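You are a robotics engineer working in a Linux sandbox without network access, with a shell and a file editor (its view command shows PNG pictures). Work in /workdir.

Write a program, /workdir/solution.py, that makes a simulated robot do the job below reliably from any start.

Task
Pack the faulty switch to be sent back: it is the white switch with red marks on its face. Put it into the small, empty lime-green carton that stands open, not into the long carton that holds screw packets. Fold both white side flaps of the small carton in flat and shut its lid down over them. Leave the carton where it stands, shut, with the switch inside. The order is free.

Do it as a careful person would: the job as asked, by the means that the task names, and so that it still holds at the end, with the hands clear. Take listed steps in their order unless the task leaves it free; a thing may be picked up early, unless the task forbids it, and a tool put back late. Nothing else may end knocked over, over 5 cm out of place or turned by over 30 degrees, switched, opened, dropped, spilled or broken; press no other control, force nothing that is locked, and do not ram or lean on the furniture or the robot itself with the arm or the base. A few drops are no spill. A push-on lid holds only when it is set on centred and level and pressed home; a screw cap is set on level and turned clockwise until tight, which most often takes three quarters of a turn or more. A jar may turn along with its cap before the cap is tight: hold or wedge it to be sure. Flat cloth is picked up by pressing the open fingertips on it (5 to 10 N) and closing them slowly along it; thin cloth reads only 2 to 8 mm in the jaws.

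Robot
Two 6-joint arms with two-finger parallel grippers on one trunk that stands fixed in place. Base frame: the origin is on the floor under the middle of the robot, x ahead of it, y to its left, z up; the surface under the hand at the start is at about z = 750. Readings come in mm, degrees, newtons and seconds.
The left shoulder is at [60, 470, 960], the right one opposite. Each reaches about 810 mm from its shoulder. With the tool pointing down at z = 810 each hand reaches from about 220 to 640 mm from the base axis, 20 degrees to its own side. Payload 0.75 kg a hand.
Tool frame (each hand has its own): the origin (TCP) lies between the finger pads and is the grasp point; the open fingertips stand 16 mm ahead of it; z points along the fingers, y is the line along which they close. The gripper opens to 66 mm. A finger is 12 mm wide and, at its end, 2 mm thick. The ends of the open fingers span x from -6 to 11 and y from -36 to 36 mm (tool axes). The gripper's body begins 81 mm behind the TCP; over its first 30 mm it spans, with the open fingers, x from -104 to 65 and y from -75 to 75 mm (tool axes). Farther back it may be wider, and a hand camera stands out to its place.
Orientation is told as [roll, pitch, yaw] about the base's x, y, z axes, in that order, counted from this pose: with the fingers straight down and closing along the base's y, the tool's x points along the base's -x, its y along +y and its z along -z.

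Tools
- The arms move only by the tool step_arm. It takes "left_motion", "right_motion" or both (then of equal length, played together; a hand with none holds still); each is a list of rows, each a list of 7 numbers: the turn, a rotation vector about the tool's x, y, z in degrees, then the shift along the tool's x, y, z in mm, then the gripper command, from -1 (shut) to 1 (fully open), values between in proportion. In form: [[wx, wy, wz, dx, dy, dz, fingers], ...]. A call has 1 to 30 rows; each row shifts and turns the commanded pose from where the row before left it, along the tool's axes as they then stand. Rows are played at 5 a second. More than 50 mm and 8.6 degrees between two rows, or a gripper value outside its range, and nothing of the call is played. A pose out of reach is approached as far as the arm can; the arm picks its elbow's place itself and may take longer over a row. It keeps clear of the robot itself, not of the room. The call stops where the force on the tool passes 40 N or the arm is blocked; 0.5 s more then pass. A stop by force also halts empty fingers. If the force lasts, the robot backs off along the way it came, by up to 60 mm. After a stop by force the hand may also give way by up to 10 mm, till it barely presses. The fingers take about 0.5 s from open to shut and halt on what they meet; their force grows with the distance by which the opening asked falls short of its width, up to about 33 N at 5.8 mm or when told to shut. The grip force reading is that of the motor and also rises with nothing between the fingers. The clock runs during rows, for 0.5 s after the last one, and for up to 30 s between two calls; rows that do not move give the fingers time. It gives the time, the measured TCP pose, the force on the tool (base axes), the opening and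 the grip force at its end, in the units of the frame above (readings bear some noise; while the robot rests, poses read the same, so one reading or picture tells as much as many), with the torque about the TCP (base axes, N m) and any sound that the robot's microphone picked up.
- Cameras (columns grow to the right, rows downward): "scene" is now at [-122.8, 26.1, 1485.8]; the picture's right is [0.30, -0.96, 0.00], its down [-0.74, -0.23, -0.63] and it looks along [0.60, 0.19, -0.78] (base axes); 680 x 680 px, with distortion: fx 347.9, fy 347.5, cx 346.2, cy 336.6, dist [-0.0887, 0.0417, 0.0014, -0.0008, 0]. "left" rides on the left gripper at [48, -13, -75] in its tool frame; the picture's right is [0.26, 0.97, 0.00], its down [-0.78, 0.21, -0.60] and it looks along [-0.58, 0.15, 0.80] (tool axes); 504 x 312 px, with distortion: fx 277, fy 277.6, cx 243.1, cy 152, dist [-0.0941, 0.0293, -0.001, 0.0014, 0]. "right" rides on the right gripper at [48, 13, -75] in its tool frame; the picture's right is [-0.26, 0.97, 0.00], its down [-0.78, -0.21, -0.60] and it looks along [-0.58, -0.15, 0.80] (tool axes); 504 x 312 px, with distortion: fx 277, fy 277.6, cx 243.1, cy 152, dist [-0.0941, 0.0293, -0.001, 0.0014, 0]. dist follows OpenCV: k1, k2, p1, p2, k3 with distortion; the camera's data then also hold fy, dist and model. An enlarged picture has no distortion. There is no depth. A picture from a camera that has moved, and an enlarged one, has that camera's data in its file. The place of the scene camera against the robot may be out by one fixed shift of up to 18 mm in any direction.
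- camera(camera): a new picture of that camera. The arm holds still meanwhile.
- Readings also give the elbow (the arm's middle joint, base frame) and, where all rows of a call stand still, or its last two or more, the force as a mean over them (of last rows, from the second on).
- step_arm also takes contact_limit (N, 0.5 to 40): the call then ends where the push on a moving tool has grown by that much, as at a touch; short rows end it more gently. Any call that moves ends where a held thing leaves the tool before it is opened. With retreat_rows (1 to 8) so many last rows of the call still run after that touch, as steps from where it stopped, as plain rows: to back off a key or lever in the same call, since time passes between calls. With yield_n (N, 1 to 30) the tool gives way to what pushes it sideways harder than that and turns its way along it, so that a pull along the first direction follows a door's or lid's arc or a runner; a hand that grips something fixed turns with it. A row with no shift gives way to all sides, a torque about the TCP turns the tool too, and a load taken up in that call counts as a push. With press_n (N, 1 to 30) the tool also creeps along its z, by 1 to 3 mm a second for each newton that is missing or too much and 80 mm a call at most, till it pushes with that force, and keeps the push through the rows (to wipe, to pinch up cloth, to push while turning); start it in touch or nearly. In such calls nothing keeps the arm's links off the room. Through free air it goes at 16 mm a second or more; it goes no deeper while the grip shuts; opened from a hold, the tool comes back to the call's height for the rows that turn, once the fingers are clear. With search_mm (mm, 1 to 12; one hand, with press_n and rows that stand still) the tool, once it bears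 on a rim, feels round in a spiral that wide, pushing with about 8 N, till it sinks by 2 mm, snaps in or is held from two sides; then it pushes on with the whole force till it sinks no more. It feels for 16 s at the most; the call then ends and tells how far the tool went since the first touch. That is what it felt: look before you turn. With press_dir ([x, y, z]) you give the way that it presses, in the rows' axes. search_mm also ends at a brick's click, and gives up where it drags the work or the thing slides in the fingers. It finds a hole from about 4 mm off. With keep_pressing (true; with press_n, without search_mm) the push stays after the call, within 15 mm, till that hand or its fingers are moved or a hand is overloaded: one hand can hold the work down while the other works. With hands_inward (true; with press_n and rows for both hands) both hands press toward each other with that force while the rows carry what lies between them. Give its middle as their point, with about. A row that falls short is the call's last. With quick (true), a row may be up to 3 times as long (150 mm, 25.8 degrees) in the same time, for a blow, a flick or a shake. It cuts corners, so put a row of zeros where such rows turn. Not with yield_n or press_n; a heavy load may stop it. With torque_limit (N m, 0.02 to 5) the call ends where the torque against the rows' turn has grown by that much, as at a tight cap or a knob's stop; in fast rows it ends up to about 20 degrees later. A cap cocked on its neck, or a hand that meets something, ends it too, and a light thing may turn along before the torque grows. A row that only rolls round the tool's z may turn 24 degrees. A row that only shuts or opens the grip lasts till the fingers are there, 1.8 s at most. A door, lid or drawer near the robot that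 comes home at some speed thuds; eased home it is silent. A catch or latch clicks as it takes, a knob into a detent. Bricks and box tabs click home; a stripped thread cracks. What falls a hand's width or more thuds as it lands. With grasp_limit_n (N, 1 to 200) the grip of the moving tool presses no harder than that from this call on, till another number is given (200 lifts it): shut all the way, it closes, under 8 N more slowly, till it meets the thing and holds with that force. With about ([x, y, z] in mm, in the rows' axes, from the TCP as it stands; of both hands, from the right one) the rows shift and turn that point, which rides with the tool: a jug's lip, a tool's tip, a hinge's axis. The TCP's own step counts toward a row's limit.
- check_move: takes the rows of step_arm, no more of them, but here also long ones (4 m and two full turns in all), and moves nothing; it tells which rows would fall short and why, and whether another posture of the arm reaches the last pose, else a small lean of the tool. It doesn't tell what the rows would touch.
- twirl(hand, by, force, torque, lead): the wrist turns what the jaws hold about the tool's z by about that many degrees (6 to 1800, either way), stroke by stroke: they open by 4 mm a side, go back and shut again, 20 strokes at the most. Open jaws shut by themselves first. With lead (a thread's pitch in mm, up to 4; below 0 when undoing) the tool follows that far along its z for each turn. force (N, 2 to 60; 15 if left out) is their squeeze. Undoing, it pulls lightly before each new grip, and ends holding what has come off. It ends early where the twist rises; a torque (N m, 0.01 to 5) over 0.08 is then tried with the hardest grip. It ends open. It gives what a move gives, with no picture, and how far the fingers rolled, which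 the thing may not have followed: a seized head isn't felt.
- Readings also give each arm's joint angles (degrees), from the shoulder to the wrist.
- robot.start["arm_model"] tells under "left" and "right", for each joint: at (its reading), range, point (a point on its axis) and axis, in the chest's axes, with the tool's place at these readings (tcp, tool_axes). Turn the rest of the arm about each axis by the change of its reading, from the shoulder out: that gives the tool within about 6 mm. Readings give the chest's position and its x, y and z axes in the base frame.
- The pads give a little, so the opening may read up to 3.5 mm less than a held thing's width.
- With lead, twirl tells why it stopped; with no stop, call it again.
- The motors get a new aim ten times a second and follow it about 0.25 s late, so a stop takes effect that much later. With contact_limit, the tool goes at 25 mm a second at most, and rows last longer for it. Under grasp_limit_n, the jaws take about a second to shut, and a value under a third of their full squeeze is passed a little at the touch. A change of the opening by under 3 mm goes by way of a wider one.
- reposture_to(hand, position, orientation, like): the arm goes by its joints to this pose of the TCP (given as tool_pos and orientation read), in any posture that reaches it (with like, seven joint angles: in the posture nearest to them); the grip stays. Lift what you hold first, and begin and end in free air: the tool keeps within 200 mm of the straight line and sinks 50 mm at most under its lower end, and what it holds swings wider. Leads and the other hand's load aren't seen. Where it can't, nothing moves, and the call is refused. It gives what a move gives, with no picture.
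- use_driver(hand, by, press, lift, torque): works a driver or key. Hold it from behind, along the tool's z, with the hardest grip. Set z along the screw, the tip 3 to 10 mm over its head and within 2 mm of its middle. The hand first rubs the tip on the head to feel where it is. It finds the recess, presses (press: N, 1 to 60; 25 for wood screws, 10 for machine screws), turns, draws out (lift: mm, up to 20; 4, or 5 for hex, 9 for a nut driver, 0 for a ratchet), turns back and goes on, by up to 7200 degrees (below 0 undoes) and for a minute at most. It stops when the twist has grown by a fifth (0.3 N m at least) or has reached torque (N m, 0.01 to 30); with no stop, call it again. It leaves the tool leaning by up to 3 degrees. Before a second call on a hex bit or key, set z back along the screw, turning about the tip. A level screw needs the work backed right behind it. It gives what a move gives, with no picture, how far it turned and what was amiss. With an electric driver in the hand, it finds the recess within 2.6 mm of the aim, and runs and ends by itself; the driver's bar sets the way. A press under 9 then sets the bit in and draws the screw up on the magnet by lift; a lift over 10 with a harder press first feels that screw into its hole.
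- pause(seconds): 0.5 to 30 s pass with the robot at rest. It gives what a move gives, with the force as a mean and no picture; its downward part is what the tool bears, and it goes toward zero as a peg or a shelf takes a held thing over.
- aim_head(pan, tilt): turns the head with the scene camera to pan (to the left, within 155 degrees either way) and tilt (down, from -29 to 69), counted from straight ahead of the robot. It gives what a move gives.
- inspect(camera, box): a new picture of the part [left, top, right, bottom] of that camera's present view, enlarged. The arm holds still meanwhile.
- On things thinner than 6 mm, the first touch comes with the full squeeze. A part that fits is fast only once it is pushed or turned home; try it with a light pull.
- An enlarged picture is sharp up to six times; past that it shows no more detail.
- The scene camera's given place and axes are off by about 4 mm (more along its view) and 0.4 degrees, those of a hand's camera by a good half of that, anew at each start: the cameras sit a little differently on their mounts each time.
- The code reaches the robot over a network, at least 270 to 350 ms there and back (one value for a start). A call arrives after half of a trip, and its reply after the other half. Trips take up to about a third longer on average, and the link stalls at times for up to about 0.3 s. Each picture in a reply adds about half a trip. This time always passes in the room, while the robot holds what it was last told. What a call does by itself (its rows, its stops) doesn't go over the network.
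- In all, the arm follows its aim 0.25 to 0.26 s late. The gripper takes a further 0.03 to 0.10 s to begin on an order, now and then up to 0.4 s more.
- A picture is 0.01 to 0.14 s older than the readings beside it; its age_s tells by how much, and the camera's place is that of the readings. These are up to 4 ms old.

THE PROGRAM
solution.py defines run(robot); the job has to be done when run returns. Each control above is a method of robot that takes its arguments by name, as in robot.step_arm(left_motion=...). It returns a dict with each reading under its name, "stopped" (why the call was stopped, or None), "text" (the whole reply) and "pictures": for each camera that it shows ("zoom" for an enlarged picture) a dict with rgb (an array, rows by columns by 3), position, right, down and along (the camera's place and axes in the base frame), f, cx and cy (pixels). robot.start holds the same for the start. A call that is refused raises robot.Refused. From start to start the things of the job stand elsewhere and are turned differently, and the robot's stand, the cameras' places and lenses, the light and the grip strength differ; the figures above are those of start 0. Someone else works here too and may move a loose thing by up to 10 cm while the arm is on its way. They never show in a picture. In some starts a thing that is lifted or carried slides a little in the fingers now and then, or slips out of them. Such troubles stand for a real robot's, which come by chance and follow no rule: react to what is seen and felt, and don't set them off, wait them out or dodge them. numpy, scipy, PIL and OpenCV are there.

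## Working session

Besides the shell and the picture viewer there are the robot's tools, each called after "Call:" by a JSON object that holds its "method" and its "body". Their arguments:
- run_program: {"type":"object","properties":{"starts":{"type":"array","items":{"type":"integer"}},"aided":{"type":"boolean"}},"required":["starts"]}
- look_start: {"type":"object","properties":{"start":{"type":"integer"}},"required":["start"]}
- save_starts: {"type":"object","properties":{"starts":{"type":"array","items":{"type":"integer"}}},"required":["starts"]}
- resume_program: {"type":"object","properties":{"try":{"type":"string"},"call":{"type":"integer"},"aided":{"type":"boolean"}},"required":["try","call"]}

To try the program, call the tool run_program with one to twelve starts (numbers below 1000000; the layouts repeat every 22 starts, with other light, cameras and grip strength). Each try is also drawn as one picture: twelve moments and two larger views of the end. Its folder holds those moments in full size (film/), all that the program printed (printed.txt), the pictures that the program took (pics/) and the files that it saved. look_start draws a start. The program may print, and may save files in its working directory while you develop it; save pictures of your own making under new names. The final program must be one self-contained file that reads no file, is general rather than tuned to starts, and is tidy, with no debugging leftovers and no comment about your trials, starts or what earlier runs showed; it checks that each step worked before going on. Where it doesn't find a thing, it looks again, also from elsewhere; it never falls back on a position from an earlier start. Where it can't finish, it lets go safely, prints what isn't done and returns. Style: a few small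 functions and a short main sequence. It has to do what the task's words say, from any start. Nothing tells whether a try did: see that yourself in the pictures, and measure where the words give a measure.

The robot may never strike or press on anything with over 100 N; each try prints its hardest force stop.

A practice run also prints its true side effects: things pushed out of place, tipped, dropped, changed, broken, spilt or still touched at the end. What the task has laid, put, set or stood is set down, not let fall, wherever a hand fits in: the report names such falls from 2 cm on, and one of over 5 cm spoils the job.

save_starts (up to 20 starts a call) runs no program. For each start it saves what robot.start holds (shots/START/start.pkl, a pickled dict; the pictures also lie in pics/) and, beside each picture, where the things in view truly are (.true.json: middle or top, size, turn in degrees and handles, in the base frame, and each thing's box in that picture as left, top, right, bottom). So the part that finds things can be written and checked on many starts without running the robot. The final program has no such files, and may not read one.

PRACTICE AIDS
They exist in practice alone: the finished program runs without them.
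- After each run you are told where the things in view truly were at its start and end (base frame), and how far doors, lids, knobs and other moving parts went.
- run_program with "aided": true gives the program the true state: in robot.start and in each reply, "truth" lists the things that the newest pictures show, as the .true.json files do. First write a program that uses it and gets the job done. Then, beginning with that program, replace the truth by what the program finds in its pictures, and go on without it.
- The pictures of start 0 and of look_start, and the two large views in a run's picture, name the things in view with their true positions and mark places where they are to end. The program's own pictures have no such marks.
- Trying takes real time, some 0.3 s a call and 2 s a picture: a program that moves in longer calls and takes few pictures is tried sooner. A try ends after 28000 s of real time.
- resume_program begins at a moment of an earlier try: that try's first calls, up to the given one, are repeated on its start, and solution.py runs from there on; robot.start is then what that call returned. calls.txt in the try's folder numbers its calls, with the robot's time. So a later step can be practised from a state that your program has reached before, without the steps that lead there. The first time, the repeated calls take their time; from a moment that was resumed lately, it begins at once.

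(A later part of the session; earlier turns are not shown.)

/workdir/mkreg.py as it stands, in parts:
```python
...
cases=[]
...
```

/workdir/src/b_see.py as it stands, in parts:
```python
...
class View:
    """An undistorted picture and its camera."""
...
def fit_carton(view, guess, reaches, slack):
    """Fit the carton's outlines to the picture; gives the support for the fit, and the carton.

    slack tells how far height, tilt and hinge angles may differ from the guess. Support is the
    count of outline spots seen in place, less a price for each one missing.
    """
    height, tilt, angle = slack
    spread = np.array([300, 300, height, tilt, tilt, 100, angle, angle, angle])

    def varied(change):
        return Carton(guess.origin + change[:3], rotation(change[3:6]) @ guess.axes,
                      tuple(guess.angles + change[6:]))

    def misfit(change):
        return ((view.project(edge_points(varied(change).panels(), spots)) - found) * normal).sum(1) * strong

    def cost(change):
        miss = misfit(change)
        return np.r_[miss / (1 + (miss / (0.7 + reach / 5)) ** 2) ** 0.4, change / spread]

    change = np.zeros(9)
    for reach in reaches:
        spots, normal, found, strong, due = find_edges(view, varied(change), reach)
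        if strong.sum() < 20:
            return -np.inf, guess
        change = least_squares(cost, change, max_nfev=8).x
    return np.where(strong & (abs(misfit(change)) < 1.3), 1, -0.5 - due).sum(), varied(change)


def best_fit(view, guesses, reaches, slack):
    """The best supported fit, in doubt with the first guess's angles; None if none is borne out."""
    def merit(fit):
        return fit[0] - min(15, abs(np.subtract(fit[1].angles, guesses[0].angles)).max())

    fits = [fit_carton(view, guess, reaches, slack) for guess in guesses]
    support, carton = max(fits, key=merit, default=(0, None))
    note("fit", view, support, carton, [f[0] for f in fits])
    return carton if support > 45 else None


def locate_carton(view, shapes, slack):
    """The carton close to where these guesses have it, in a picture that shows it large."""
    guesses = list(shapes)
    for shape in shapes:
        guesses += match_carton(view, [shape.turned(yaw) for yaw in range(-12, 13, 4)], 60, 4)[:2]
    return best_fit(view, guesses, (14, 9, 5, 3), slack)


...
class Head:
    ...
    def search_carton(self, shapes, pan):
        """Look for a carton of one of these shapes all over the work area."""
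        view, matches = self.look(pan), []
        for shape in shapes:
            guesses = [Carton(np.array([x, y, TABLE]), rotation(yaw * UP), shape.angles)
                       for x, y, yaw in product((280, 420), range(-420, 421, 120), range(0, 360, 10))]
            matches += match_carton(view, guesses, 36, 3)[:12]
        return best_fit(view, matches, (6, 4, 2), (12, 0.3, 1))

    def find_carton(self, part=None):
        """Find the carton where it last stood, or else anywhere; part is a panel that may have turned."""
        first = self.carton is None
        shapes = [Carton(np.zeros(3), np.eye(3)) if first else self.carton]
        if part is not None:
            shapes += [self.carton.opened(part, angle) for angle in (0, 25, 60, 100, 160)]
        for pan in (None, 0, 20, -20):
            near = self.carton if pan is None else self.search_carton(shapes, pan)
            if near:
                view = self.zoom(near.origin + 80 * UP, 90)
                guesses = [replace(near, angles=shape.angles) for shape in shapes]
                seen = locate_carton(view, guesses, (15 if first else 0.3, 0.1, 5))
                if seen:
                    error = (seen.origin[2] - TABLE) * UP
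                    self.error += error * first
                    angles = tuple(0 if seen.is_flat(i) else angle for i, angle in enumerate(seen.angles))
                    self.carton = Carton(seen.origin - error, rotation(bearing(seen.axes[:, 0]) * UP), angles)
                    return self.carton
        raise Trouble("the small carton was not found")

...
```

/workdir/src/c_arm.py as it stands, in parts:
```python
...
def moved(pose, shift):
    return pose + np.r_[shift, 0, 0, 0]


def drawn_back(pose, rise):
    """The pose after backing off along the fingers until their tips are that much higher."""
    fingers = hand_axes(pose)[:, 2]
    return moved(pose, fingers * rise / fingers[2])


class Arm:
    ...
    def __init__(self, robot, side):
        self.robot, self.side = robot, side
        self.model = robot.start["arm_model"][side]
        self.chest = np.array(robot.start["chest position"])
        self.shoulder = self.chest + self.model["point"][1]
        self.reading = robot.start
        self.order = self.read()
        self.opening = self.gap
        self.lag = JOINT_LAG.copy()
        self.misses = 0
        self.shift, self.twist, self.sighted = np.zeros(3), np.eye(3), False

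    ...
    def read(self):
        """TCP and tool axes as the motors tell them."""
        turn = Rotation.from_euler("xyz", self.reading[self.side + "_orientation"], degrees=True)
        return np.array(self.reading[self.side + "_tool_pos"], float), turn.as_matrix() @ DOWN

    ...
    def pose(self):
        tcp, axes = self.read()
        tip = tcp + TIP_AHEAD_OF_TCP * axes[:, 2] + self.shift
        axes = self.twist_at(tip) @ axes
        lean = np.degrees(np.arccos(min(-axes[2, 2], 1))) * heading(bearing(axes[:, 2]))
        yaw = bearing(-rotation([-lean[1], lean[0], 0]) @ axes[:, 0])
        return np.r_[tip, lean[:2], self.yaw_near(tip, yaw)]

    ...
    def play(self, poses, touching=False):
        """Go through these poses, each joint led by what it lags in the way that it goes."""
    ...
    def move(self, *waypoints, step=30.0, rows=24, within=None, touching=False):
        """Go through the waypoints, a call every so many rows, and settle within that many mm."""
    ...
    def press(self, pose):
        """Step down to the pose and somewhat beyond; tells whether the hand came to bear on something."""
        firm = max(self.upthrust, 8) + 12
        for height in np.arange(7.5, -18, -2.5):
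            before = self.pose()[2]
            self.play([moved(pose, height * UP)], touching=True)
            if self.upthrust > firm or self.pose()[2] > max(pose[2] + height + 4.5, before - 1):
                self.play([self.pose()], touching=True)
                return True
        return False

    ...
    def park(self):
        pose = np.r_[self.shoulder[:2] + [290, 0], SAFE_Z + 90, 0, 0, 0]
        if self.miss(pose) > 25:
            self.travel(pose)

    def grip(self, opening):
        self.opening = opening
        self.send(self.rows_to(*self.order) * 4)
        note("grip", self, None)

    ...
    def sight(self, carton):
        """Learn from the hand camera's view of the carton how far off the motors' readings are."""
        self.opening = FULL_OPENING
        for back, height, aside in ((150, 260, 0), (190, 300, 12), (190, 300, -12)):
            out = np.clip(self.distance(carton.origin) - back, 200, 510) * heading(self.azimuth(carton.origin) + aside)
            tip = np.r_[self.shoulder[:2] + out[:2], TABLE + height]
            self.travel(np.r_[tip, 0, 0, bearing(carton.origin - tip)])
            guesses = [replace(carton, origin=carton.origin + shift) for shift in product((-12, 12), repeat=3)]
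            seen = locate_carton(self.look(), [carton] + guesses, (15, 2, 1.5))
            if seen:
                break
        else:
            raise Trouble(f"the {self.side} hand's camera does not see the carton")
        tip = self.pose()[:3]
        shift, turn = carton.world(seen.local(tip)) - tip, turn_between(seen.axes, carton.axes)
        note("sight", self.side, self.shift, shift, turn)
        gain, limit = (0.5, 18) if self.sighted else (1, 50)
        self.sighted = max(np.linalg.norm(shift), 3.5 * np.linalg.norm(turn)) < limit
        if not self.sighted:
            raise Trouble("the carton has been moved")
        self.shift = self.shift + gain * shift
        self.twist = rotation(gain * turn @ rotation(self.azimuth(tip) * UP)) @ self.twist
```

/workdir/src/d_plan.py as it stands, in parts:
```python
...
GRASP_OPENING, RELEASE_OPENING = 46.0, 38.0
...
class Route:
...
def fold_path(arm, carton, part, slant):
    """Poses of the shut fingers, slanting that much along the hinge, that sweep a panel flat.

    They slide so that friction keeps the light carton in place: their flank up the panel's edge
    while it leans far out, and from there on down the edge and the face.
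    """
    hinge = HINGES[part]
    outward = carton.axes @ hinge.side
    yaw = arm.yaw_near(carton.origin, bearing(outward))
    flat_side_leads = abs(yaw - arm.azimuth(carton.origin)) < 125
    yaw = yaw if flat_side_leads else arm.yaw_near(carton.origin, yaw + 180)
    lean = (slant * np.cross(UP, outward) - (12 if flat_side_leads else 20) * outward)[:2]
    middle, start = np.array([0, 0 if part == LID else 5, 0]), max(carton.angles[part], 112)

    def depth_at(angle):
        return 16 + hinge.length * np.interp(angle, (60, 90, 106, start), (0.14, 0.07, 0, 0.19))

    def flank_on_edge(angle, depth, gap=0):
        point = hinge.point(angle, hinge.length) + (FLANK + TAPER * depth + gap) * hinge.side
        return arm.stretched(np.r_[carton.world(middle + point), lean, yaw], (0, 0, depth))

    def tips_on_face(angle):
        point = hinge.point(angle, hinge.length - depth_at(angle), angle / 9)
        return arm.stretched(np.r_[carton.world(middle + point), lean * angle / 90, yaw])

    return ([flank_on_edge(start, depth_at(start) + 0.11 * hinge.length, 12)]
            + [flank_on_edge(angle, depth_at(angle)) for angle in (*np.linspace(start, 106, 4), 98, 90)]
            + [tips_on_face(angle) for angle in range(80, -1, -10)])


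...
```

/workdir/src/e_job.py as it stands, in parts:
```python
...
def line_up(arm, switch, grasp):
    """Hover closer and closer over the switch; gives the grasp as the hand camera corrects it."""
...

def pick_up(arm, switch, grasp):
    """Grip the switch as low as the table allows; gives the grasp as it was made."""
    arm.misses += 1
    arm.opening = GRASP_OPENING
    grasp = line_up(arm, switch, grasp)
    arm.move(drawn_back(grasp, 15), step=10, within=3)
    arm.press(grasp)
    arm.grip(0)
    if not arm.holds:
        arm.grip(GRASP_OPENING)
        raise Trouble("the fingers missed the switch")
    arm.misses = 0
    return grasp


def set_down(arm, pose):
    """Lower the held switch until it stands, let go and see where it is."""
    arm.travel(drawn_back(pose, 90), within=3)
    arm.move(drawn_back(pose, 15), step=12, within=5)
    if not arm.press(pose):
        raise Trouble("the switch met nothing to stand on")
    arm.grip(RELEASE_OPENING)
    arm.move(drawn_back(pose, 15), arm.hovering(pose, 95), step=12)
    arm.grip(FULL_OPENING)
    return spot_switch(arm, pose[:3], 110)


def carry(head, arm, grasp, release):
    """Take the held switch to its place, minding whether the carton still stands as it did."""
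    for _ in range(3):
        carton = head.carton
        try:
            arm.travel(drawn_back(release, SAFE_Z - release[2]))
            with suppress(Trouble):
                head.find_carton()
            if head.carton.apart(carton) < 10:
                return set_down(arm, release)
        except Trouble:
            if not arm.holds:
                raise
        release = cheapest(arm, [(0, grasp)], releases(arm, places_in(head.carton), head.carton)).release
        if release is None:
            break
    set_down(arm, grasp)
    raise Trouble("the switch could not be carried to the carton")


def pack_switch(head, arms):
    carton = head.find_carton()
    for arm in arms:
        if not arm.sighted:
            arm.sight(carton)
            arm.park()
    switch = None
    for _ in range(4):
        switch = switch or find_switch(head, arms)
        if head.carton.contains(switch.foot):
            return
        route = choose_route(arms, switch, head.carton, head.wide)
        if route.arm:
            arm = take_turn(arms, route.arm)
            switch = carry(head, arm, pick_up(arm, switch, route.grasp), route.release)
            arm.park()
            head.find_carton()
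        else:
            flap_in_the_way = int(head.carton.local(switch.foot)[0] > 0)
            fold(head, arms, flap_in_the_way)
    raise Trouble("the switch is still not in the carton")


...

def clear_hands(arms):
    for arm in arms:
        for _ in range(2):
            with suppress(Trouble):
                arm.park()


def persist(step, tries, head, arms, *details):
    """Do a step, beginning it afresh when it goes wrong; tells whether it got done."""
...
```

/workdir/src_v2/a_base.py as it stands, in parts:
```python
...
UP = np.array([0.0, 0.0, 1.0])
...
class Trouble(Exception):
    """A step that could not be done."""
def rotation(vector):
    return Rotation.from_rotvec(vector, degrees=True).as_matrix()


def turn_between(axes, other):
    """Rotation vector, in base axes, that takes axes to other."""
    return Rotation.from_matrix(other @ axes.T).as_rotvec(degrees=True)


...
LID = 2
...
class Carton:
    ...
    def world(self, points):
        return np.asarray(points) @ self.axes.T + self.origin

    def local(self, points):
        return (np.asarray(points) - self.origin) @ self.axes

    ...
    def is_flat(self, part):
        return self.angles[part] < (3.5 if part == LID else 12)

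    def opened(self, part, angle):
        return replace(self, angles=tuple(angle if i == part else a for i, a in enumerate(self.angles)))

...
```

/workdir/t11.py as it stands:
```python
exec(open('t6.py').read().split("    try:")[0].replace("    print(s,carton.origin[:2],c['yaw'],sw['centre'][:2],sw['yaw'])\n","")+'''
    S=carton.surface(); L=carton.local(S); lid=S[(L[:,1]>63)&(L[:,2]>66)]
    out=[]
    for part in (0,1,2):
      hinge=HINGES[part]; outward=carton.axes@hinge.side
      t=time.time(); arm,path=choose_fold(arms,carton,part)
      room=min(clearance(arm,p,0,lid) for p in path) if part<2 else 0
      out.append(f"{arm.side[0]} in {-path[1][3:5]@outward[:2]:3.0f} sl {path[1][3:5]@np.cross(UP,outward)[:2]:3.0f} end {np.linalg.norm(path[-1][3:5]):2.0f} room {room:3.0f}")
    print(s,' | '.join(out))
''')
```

View /tmp/m.png

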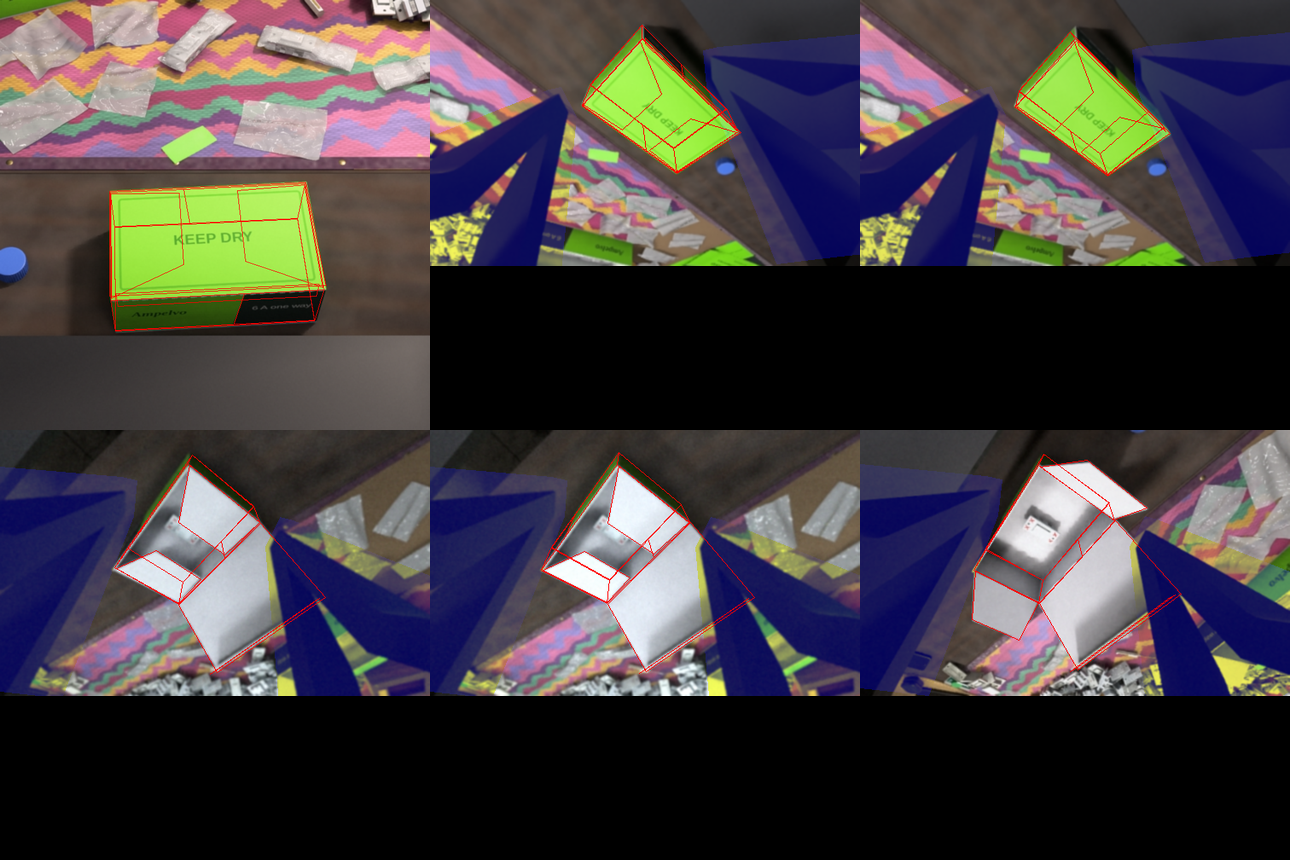

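```bash
cd /workdir && cat mkreg.py reg.py
```

```text
import glob,json,re,pickle,sys,cv2,numpy as np
from PIL import Image
cases=[]
num=lambda s:[float(x) for x in re.findall(r'-?\d+\.?\d*',s)]
for d in sorted(glob.glob('runs/01[2-9]_*')+glob.glob('runs/0[2-9]?_*')):
    pics={p:cv2.resize(cv2.imread(p),(64,64),interpolation=cv2.INTER_AREA).astype(float) for p in sorted(glob.glob(d+'/pics/*.png'))}
    truth=None; head=None; dz=0
    for line in open(d+'/log.txt'):
        m=re.search(r'T \[(.*?)\] (\S+) \S+ \[(.*?)\]',line)
        if m and 'None' not in m.group(0): truth=(num(m.group(1)),float(m.group(2)),num(m.group(3)))
        m=re.match(r'fit (\d+) (\S+) \[(.*?)\] (\S+) \[(.*?)\]',line)
        if not m: continue
        k=int(m.group(1)); im=cv2.imread(f'{d}/fit{k:02d}.png')
        if im is None: continue
        res=(num(m.group(3)),float(m.group(4)),num(m.group(5)))
        sm=cv2.resize(im,(64,64),interpolation=cv2.INTER_AREA).astype(float); hand=im.shape[0]<400
        p=min((p for p in pics if ('left' in p or 'right' in p)==hand),key=lambda p:abs(pics[p]-sm)[...,1:].mean())
        if 'scene' in p or k==1: head=res; continue
        pic=json.load(open(p[:-3]+'json')); pic['rgb']=np.array(Image.open(p).convert('RGB'))
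        if k==2: dz=res[0][2]-750; res[0][2]=750
        hidden=cv2.morphologyEx(cv2.morphologyEx((im[...,0]==90).astype(np.uint8),cv2.MORPH_OPEN,np.ones((5,5))),cv2.MORPH_CLOSE,np.ones((7,7))) if hand else None
        if k>2: cases.append(dict(name=f'{d[5:]} {k} {p.split("/")[-1][:-4]}',pic=pic,hidden=hidden,head=head,res=res,truth=truth,dz=dz,hand=hand,support=float(m.group(2))))
        if not hand: head=res
pickle.dump(cases,open('/tmp/cases.pkl','wb')); print(len(cases),sum(c['hand'] for c in cases))
import pickle,sys,time
exec(open('src/a_base.py').read()+open('src/b_see.py').read())
np.set_printoptions(precision=0,suppress=True,linewidth=200)
LAST={}; import os; WD=float(os.environ.get('WD',2)); import os; TH=float(os.environ.get('TH',8))
def note(k,v,s,c,al): LAST.update(s=s,al=al)
mode=sys.argv[1]; pat=sys.argv[2] if len(sys.argv)>2 else ''
mk=lambda r:Carton(np.r_[r[0][:2],750],rotation(r[1]*UP),tuple(r[2]))
for c in pickle.load(open('/tmp/cases.pkl','rb')):
    if c['hand']!=(mode=='hand') or not re.search(pat,c['name']) if (re:=__import__('re')) else 0: continue
    v=View(c['pic']); g=mk(c['head']); t=time.time()
    if c['hand']:
        v.hidden=c['hidden']; s=locate_carton(v,[g]+[replace(g,origin=g.origin+d) for d in product((-12,12),repeat=3)],(15,2,1.5))
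        tip=v.position+v.axes@[0,-10,100]
        print(c['name'],round(LAST['s'],2),(g.world(s.local(tip))-tip,turn_between(s.axes,g.axes)) if s else None,np.round(sorted(LAST['al'])[::-1][:4],2).tolist(),round(time.time()-t,1),flush=True)
    else:
        v.position[2]-=c['dz']; T=c['truth'][2]
        if len(T)<3 or (T[0]>100 and T[1]>100 and c['head'][2][0]>100 and mode!='all'): continue
        if mode=='lid' and T[2]>20: continue
        part=2 if T[2]<100 else 1 if T[1]<100 else 0
        g=replace(mk(c['res']),angles=tuple(T)).opened(part,0)
        s=locate_carton(v,[g]+[g.opened(part,a) for a in (0,25,60,100,160)],(.3,.1,5))
        print(c['name'],round(LAST['s'],2),T,np.array(s.angles) if s else None,np.round(np.reshape(LAST['al'][6:],(6,2)).max(1),2).tolist(),round(time.time()-t,1),flush=True)
```

```bash
cd /workdir && python3 - <<'EOF'
p='src/b_see.py'; s=open(p).read()
s=s.replace('''    height, tilt, angle = slack
    spread = np.array([300, 300, height, tilt, tilt, 100, angle, angle, angle])
''','''    height, tilt, *angles = slack
    spread = np.array([300, 300, height, tilt, tilt, 100, *angles])
''')
old=s[s.index("def best_fit"):s.index("def locate_carton")]
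s=s.replace(old,'''def best_fit(view, guesses, reaches, slack):
    """The best supported fit, or None; panels stand as in the first guess unless that is clearly wrong."""
    fits = []
    for guess in guesses:
        turned = np.not_equal(guess.angles, guesses[0].angles)
        support, carton = fit_carton(view, guess, reaches, (*slack, *(HINGE_SLACK + 5 * turned)))
        fits.append((support - 15 * turned.any(), carton))
    support, carton = max(fits, key=lambda fit: fit[0], default=(0, None))
    note("fit", view, support, carton, [f[0] for f in fits])
    return carton if support > 40 else None


''').replace("HINGE_SLACK","0.15")
s=s.replace("(6, 4, 2), (12, 0.3, 1))","(6, 4, 2), (12, 0.3))").replace("(15 if first else 0.3, 0.1, 5)","(15 if first else 0.3, 0.1)")
open(p,'w').write(s)
p='src/c_arm.py'; s=open(p).read()
s=s.replace("(15, 2, 1.5))","(15, 2))")
open(p,'w').write(s)
EOF
python3 mkreg.py; nproc
cat > reg2.py <<'EOF'
import pickle,sys,time,re,collections,os
os.environ['OMP_NUM_THREADS']=os.environ['OPENBLAS_NUM_THREADS']='1'
from multiprocessing import Pool
src=open('src/a_base.py').read()+open('src/b_see.py').read()
for a in sys.argv[2:]:
    k,v=a.split('=>'); assert k in src,k; src=src.replace(k,v)
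exec(src); cv2.setNumThreads(1)
np.set_printoptions(precision=0,suppress=True,linewidth=200)
LAST={}
def note(k,v,s,c,al): LAST.update(s=s,al=al)
mode=sys.argv[1]
mk=lambda r:Carton(np.r_[r[0][:2],750],rotation(r[1]*UP),tuple(0 if a<20 else 130.4 for a in r[2]))
TILT=float(os.environ.get('TILT',2))
def hand(c):
    v=View(c['pic']); g=mk(c['head']); v.hidden=c['hidden']
    s=locate_carton(v,[g]+[replace(g,origin=g.origin+d) for d in product((-12,12),repeat=3)],(15,TILT))
    tip=v.position+v.axes@[0,-10,100]; mid=g.origin+130*UP
    return c['name'],LAST['s'],np.r_[g.world(s.local(tip))-tip,g.world(s.local(mid))-mid,turn_between(s.axes,g.axes)] if s else None
def head(c):
    v=View(c['pic']); v.position[2]-=c['dz']; T=c['truth'][2]
    part=2 if T[2]<125 else 1 if T[1]<100 else 0
    g=replace(mk(c['res']),angles=tuple(T)).opened(part,0)
    s=locate_carton(v,[g]+[g.opened(part,a) for a in (0,25,60,100,160)],(.3,.1))
    al=LAST['al']; return c['name'],LAST['s'],T,np.array(s.angles) if s else None,max(al[:2]+al[6:10]),max(al[2:6]+al[10:])
C=pickle.load(open('/tmp/cases.pkl','rb'))
with Pool() as P:
  if mode=='hand':
    R=P.map(hand,[c for c in C if c['hand'] and all(a<20 or a>120 for a in c['head'][2]) and c['head'][2][2]>100]); G=collections.defaultdict(list)
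    for n,s,d in R:
        if d is None: print('none',n,s)
        else: G[n.split()[0],n.split('_')[-1]].append((n,s,d))
    dev=[]
    for k,L in G.items():
        if len(L)<3: continue
        m=np.median([d for _,_,d in L],0)
        for n,s,d in L:
            dev.append(d-m)
            if np.linalg.norm((d-m)[:3])>9: print(n,s,d-m)
    dev=np.array(dev); print(len(dev),'rms',np.sqrt((dev**2).mean(0)).round(1).tolist())
  else:
    R=P.map(head,[c for c in C if not c['hand'] and c['truth'] and len(c['truth'][2])==3 and min(c['truth'][2])<100])
    for r in R:
        if r[3] is None or abs(r[3]-r[2]).max()>3 or r[4]-r[5]<5: print(*r)
    print(len(R), 'min support',min(r[1] for r in R))
EOF
time python3 reg2.py hand; time python3 reg2.py hand '0.15 + 5=>1.5 + 5' | tail -1
```

```text
327 116
2
74 rms [1.6, 1.5, 1.4, 0.6, 0.7, 0.8, 0.4, 0.4, 0.2]
74 rms [2.1, 2.2, 1.8, 0.8, 0.9, 0.9, 0.6, 0.5, 0.2]
real	3m4.712s
user	6m2.338s
sys	0m0.518s

real	2m46.822s
user	5m25.490s
sys	0m0.536s
```

```bash
cd /workdir && grep -n "0.15 + 5" src/b_see.py && time python3 reg2.py head
```

```text
168:        support, carton = fit_carton(view, guess, reaches, (*slack, *(0.15 + 5 * turned)))
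014_start45 11 096_zoom 83.5 [0.0, 0.0, 16.9] [-0.  0. 18.] 51.0 83.5
014_start46 11 096_zoom 157.5 [-0.0, -0.0, 54.2] [ 0.  0. 55.] 15.0 157.5
015_start45 8 062_zoom 188.5 [-0.0, 10.4, 130.6] [ -0.  11. 131.] 166.0 188.5
015_start45 9 063_zoom 183.5 [-0.0, 10.4, 130.6] [ -0.  11. 131.] 162.5 183.5
015_start46 11 102_zoom 92.0 [0.0, 0.0, -0.0] [0. 0. 0.] 92.0 90.0
017_start39 15 148_zoom 71.0 [0.0, 0.0, -0.0] [0. 0. 0.] 71.0 67.5
017_start39 18 175_zoom 71.0 [0.0, 0.0, -0.0] [0. 0. 0.] 71.0 68.0
017_start45 17 159_zoom 76.0 [0.0, 0.0, -0.0] [0. 0. 0.] 76.0 73.0
138 min support 71.0
real	2m38.343s
user	4m59.599s
sys	0m1.082s
```

```bash
cd /workdir && awk '/^fit 8 /{exit} {print}' runs/015_start45/log.txt | grep "^play" | tail -9 | sed 's/gap.*T /T /; s/sw.*//' | cut -c1-140; for d in runs/01[5-7]*; do grep "^play" $d/log.txt | awk '/press<fold/{a=b; b=$0; p=1; next} p{print a; p=0}' | sed 's/play //; s/press<fold//; s/gap.*T \[[^]]*\]//; s/sw.*//' | awk '{$2=""; print}' | sed 's/\[.*\] err//' | tr '\n' '|'; echo; done | cut -c1-260
```

```text
play r 84.0 fold<persist [402  -5 836  -1   6 104] err [ 0.4 -0.2 -0.6] Fz -2.1 T [375 58 782] -76 0 [-0 27.4 130.6] 
play r 85.4 fold<persist [401   1 822  -1   2 104] err [-0.1 -0.1 -0.8] Fz -1.9 T [375 58 782] -76 0 [-0 11.9 130.6] 
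play r 86.5 fold<persist [400   2 824   0   0 104] err [-0.4  0.5  0.1] Fz -1.9 T [375 58 782] -76 0 [-0 11.8 130.6] 
play r 87.5 press<fold [400   3 822   0   0 104] err [-0.3  1.5  1. ] Fz 4.1 T [375 58 782] -76 0 [-0 10.9 130.6] 
play r 88.6 press<fold [401   2 822   0   0 104] err [0.4 0.9 3.2] Fz 1.1 T [375 58 782] -76 0 [-0 10.6 130.6] 
play r 89.6 press<fold [402   4 822   0   0 104] err [1.5 2.4 6.1] Fz 1.3 T [375 58 782] -76 0 [-0 10.5 130.6] 
play r 90.7 press<fold [402   4 822   0   0 104] err [-0.6 -0.  -0. ] Fz -4.0 T [375 58 782] -76 0 [-0 10.4 130.6] 
play r 93.1 rise<travel [400   4 959   6   7 104] err [ -0.6   1.1 -10.5] Fz 1.8 T [375 58 782] -76 0 [-0 10.4 130.6] 
play r 97.6 travel<park [ 346 -470 1061    1    1    0] err [-4.  -0.1  1.3] Fz -10.0 T [375 58 782] -76 0 [-0 10.4 130.6] 
r   [1.4 0.7 5.9] Fz 11.3 12 0 [-0 130.2 130.4]|r   [0.5 1. 4.5] Fz 14.3 12 0 [-0 -0 130.7]|
r   [1.1 2.7 5.2] Fz 17.8 33 0 [-0 130.2 130.4]|r   [1.2 1.3 6.7] Fz 12.1 33 0 [-0 -0 130.8]|r   [1.3 0.9 4.7] Fz 10.6 34 0 [-0 -0 0]|
l   [ 0.7 -2.4 7. ] Fz 17.9 -76 0 [-0 130.2 130.4]|r   [1.5 2.4 6.1] Fz 1.3 -76 0 [-0 10.5 130.6]|l   [ 1.4 -1.3 7.4] Fz 16.6 -62 0 [-0 -0 -0]|
r   [ 1.2 -0. 4.7] Fz 15.6 -75 0 [-0 130.2 130.5]|r   [1.8 0.8 5. ] Fz 16.9 -75 0 [-0 -0 130.8]|r   [0.8 0.6 5.3] Fz 15.9 -81 0 [-0 -0 -0]|
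r   [2.2 2.1 7. ] Fz 14.3 12 0 [-0 130.2 130.4]|r   [0.2 1. 5.1] Fz 14.1 11 0 [-0 -0 132.2]|l   [-0.2 -1.2 4.6] Fz 3.4 10 0 [-0 -0 0.2]|
r   [1.5 2.5 5.2] Fz 13.2 33 0 [-0 130.4 130.4]|r   [1.4 2. 6.4] Fz 14.6 33 0 [-0 -0 130.7]|r   [0.6 0.5 5.1] Fz 9.3 34 0 [-0 -0 0.4]|
l   [ 1.5 -1.5 5.1] Fz 17.9 -76 0 [-0 130.2 130.4]|r   [1.8 1.2 4.9] Fz 5.5 -76 0 [-0 -0 130.7]|l   [ 0.6 -0.5 5.5] Fz 13.2 -73 0 [-0 -0 -0]|
l   [ 1.3 -3.3 6.8] Fz -3.1 -75 0 [-0 130.2 130.4]|r   [1.1 0.8 6.6] Fz 17.2 -75 0 [-0 -0 130.6]|
r   [1.4 1.6 4.9] Fz 14.8 12 0 [-0 130.2 130.5]|l   [-0. -2.4 5.7] Fz 1.7 12 0 [-0 -0 130.8]|l   [ 0.3 -0.8 6. ] Fz 0.8 12 0 [0 0 -0]|
l   [-0.5 -1.1 4.7] Fz 10.3 -83 0 [-0 130.2 130.6]|r   [1.5 0.8 4.8] Fz 15.4 -83 0 [-0 -0 130.9]|r   [-0.2 1. 4.9] Fz 14.4 -87 0 [-0 -0 -0]|r   [1.5 0.8 6.7] Fz 12.7 -87 0 [-0 -0 -0]|
l   [ 0.7 -1.3 5.5] Fz 16.8 -76 0 [-0 130.2 130.9]|r   [1.7 1.7 4.7] Fz 14.3 -76 0 [-0 -0 131.2]|l   [ 1. -2.3 6.5] Fz 11.7 -74 0 [-0 -0 -0]|
r   [0. 0.1 5.9] Fz 14.5 -75 0 [-0 130.2 130.5]|r   [1.5 0.6 6. ] Fz 18.4 -75 0 [-0 -0 130.8]|r   [0.8 2.2 5.2] Fz 17.2 -77 0 [-0 -0 -0]|
```

```bash
cd /workdir && python3 - <<'EOF'
def sub(p, *pairs):
    s=open(p).read()
    for a,b in pairs:
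        assert s.count(a)==1,(p,a,s.count(a)); s=s.replace(a,b)
    open(p,'w').write(s)
sub('src/a_base.py',("(3.5 if part == LID else 12)","(6 if part == LID else 9)"))
sub('src/c_arm.py',('''        """Step down to the pose and somewhat beyond; tells whether the hand came to bear on something."""''',
'''        """Step down to the pose and beyond till the hand bears on something, then ease off; tells if it did."""'''),
('''            if self.upthrust > firm or self.pose()[2] > max(pose[2] + height + 4.5, before - 1):
                self.play([self.pose()], touching=True)
''','''            stalled = height < -4 and self.pose()[2] > max(pose[2] + height + 4.5, before - 1)
            if stalled or self.upthrust > firm:
                self.play([moved(self.pose(), 2 * UP)], touching=True)
'''),
("        self.misses = 0\n","        self.grasp, self.misses = None, 0\n"))
sub('src/d_plan.py',("np.interp(angle, (60, 90, 106, start), (0.14, 0.07, 0, 0.19))","np.interp(angle, (60, 96, (96 + start) / 2, start), (0.12, 0, 0.07, 0.2))"),
("(*np.linspace(start, 106, 4), 98, 90)","np.linspace(start, 96, 5)"),
("depth_at(start) + 0.11 * hinge.length","depth_at(start) + 0.1 * hinge.length"),
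("""    They slide so that friction keeps the light carton in place: their flank up the panel's edge
    while it leans far out, and from there on down the edge and the face.""","""    They slide so that friction keeps the light carton in place: their flank up the panel's edge
    while it leans out, then their tips down its face."""))
s=open('src/e_job.py').read()
a=s.index("def pick_up"); b=s.index("def set_down")
s=s[:a]+'''def pick_up(arm, switch, grasp):
    """Grip the switch as low as the table allows."""
    arm.misses += 1
    arm.opening = GRASP_OPENING
    arm.grasp = line_up(arm, switch, grasp)
    arm.move(drawn_back(arm.grasp, 15), step=10, within=3)
    arm.press(arm.grasp)
    with suppress(Trouble):
        arm.grip(0)
    if not arm.holds:
        arm.grip(GRASP_OPENING)
        raise Trouble("the fingers missed the switch")
    arm.misses = 0


'''+s[b:]
open('src/e_job.py','w').write(s)
sub('src/e_job.py',("def carry(head, arm, grasp, release):","def carry(head, arm, release):"),
("[(0, grasp)]","[(0, arm.grasp)]"),("    set_down(arm, grasp)\n",""),
("            switch = carry(head, arm, pick_up(arm, switch, route.grasp), route.release)\n",
 "            pick_up(arm, switch, route.grasp)\n            switch = carry(head, arm, route.release)\n"),
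("def pack_switch(head, arms):\n","def pack_switch(head, arms):\n    if any(arm.holds for arm in arms):\n        raise Trouble(\"the switch could not be put back on the table\")\n"),
('''def clear_hands(arms):
    for arm in arms:
        for _ in range(2):
            with suppress(Trouble):
                arm.park()
''','''def clear_hands(arms):
    """Put the switch back if a hand still holds it, and park both hands."""
    for arm, _ in product(arms, range(2)):
        with suppress(Trouble):
            if arm.holds:
                set_down(arm, arm.grasp)
            arm.park()
'''))
EOF
./build.sh; python3 t11.py 1 2 12 17 | cut -c1-150; rm -rf src_v3; cp -r src src_v3
```

```text
1 l in  20 sl   0 end  0 room  44 | r in  20 sl   0 end  0 room  44 | l in  12 sl -20 end  0 room   0
2 r in   6 sl  -5 end  0 room  44 | r in  20 sl  -0 end  0 room  44 | r in   1 sl  25 end  0 room   0
12 r in  20 sl  -0 end  0 room  44 | l in  -5 sl -26 end  7 room  17 | l in  20 sl  -0 end 11 room   0
17 l in  20 sl   0 end  0 room  44 | r in  20 sl   0 end  0 room  44 | r in   7 sl  24 end  0 room   0
```

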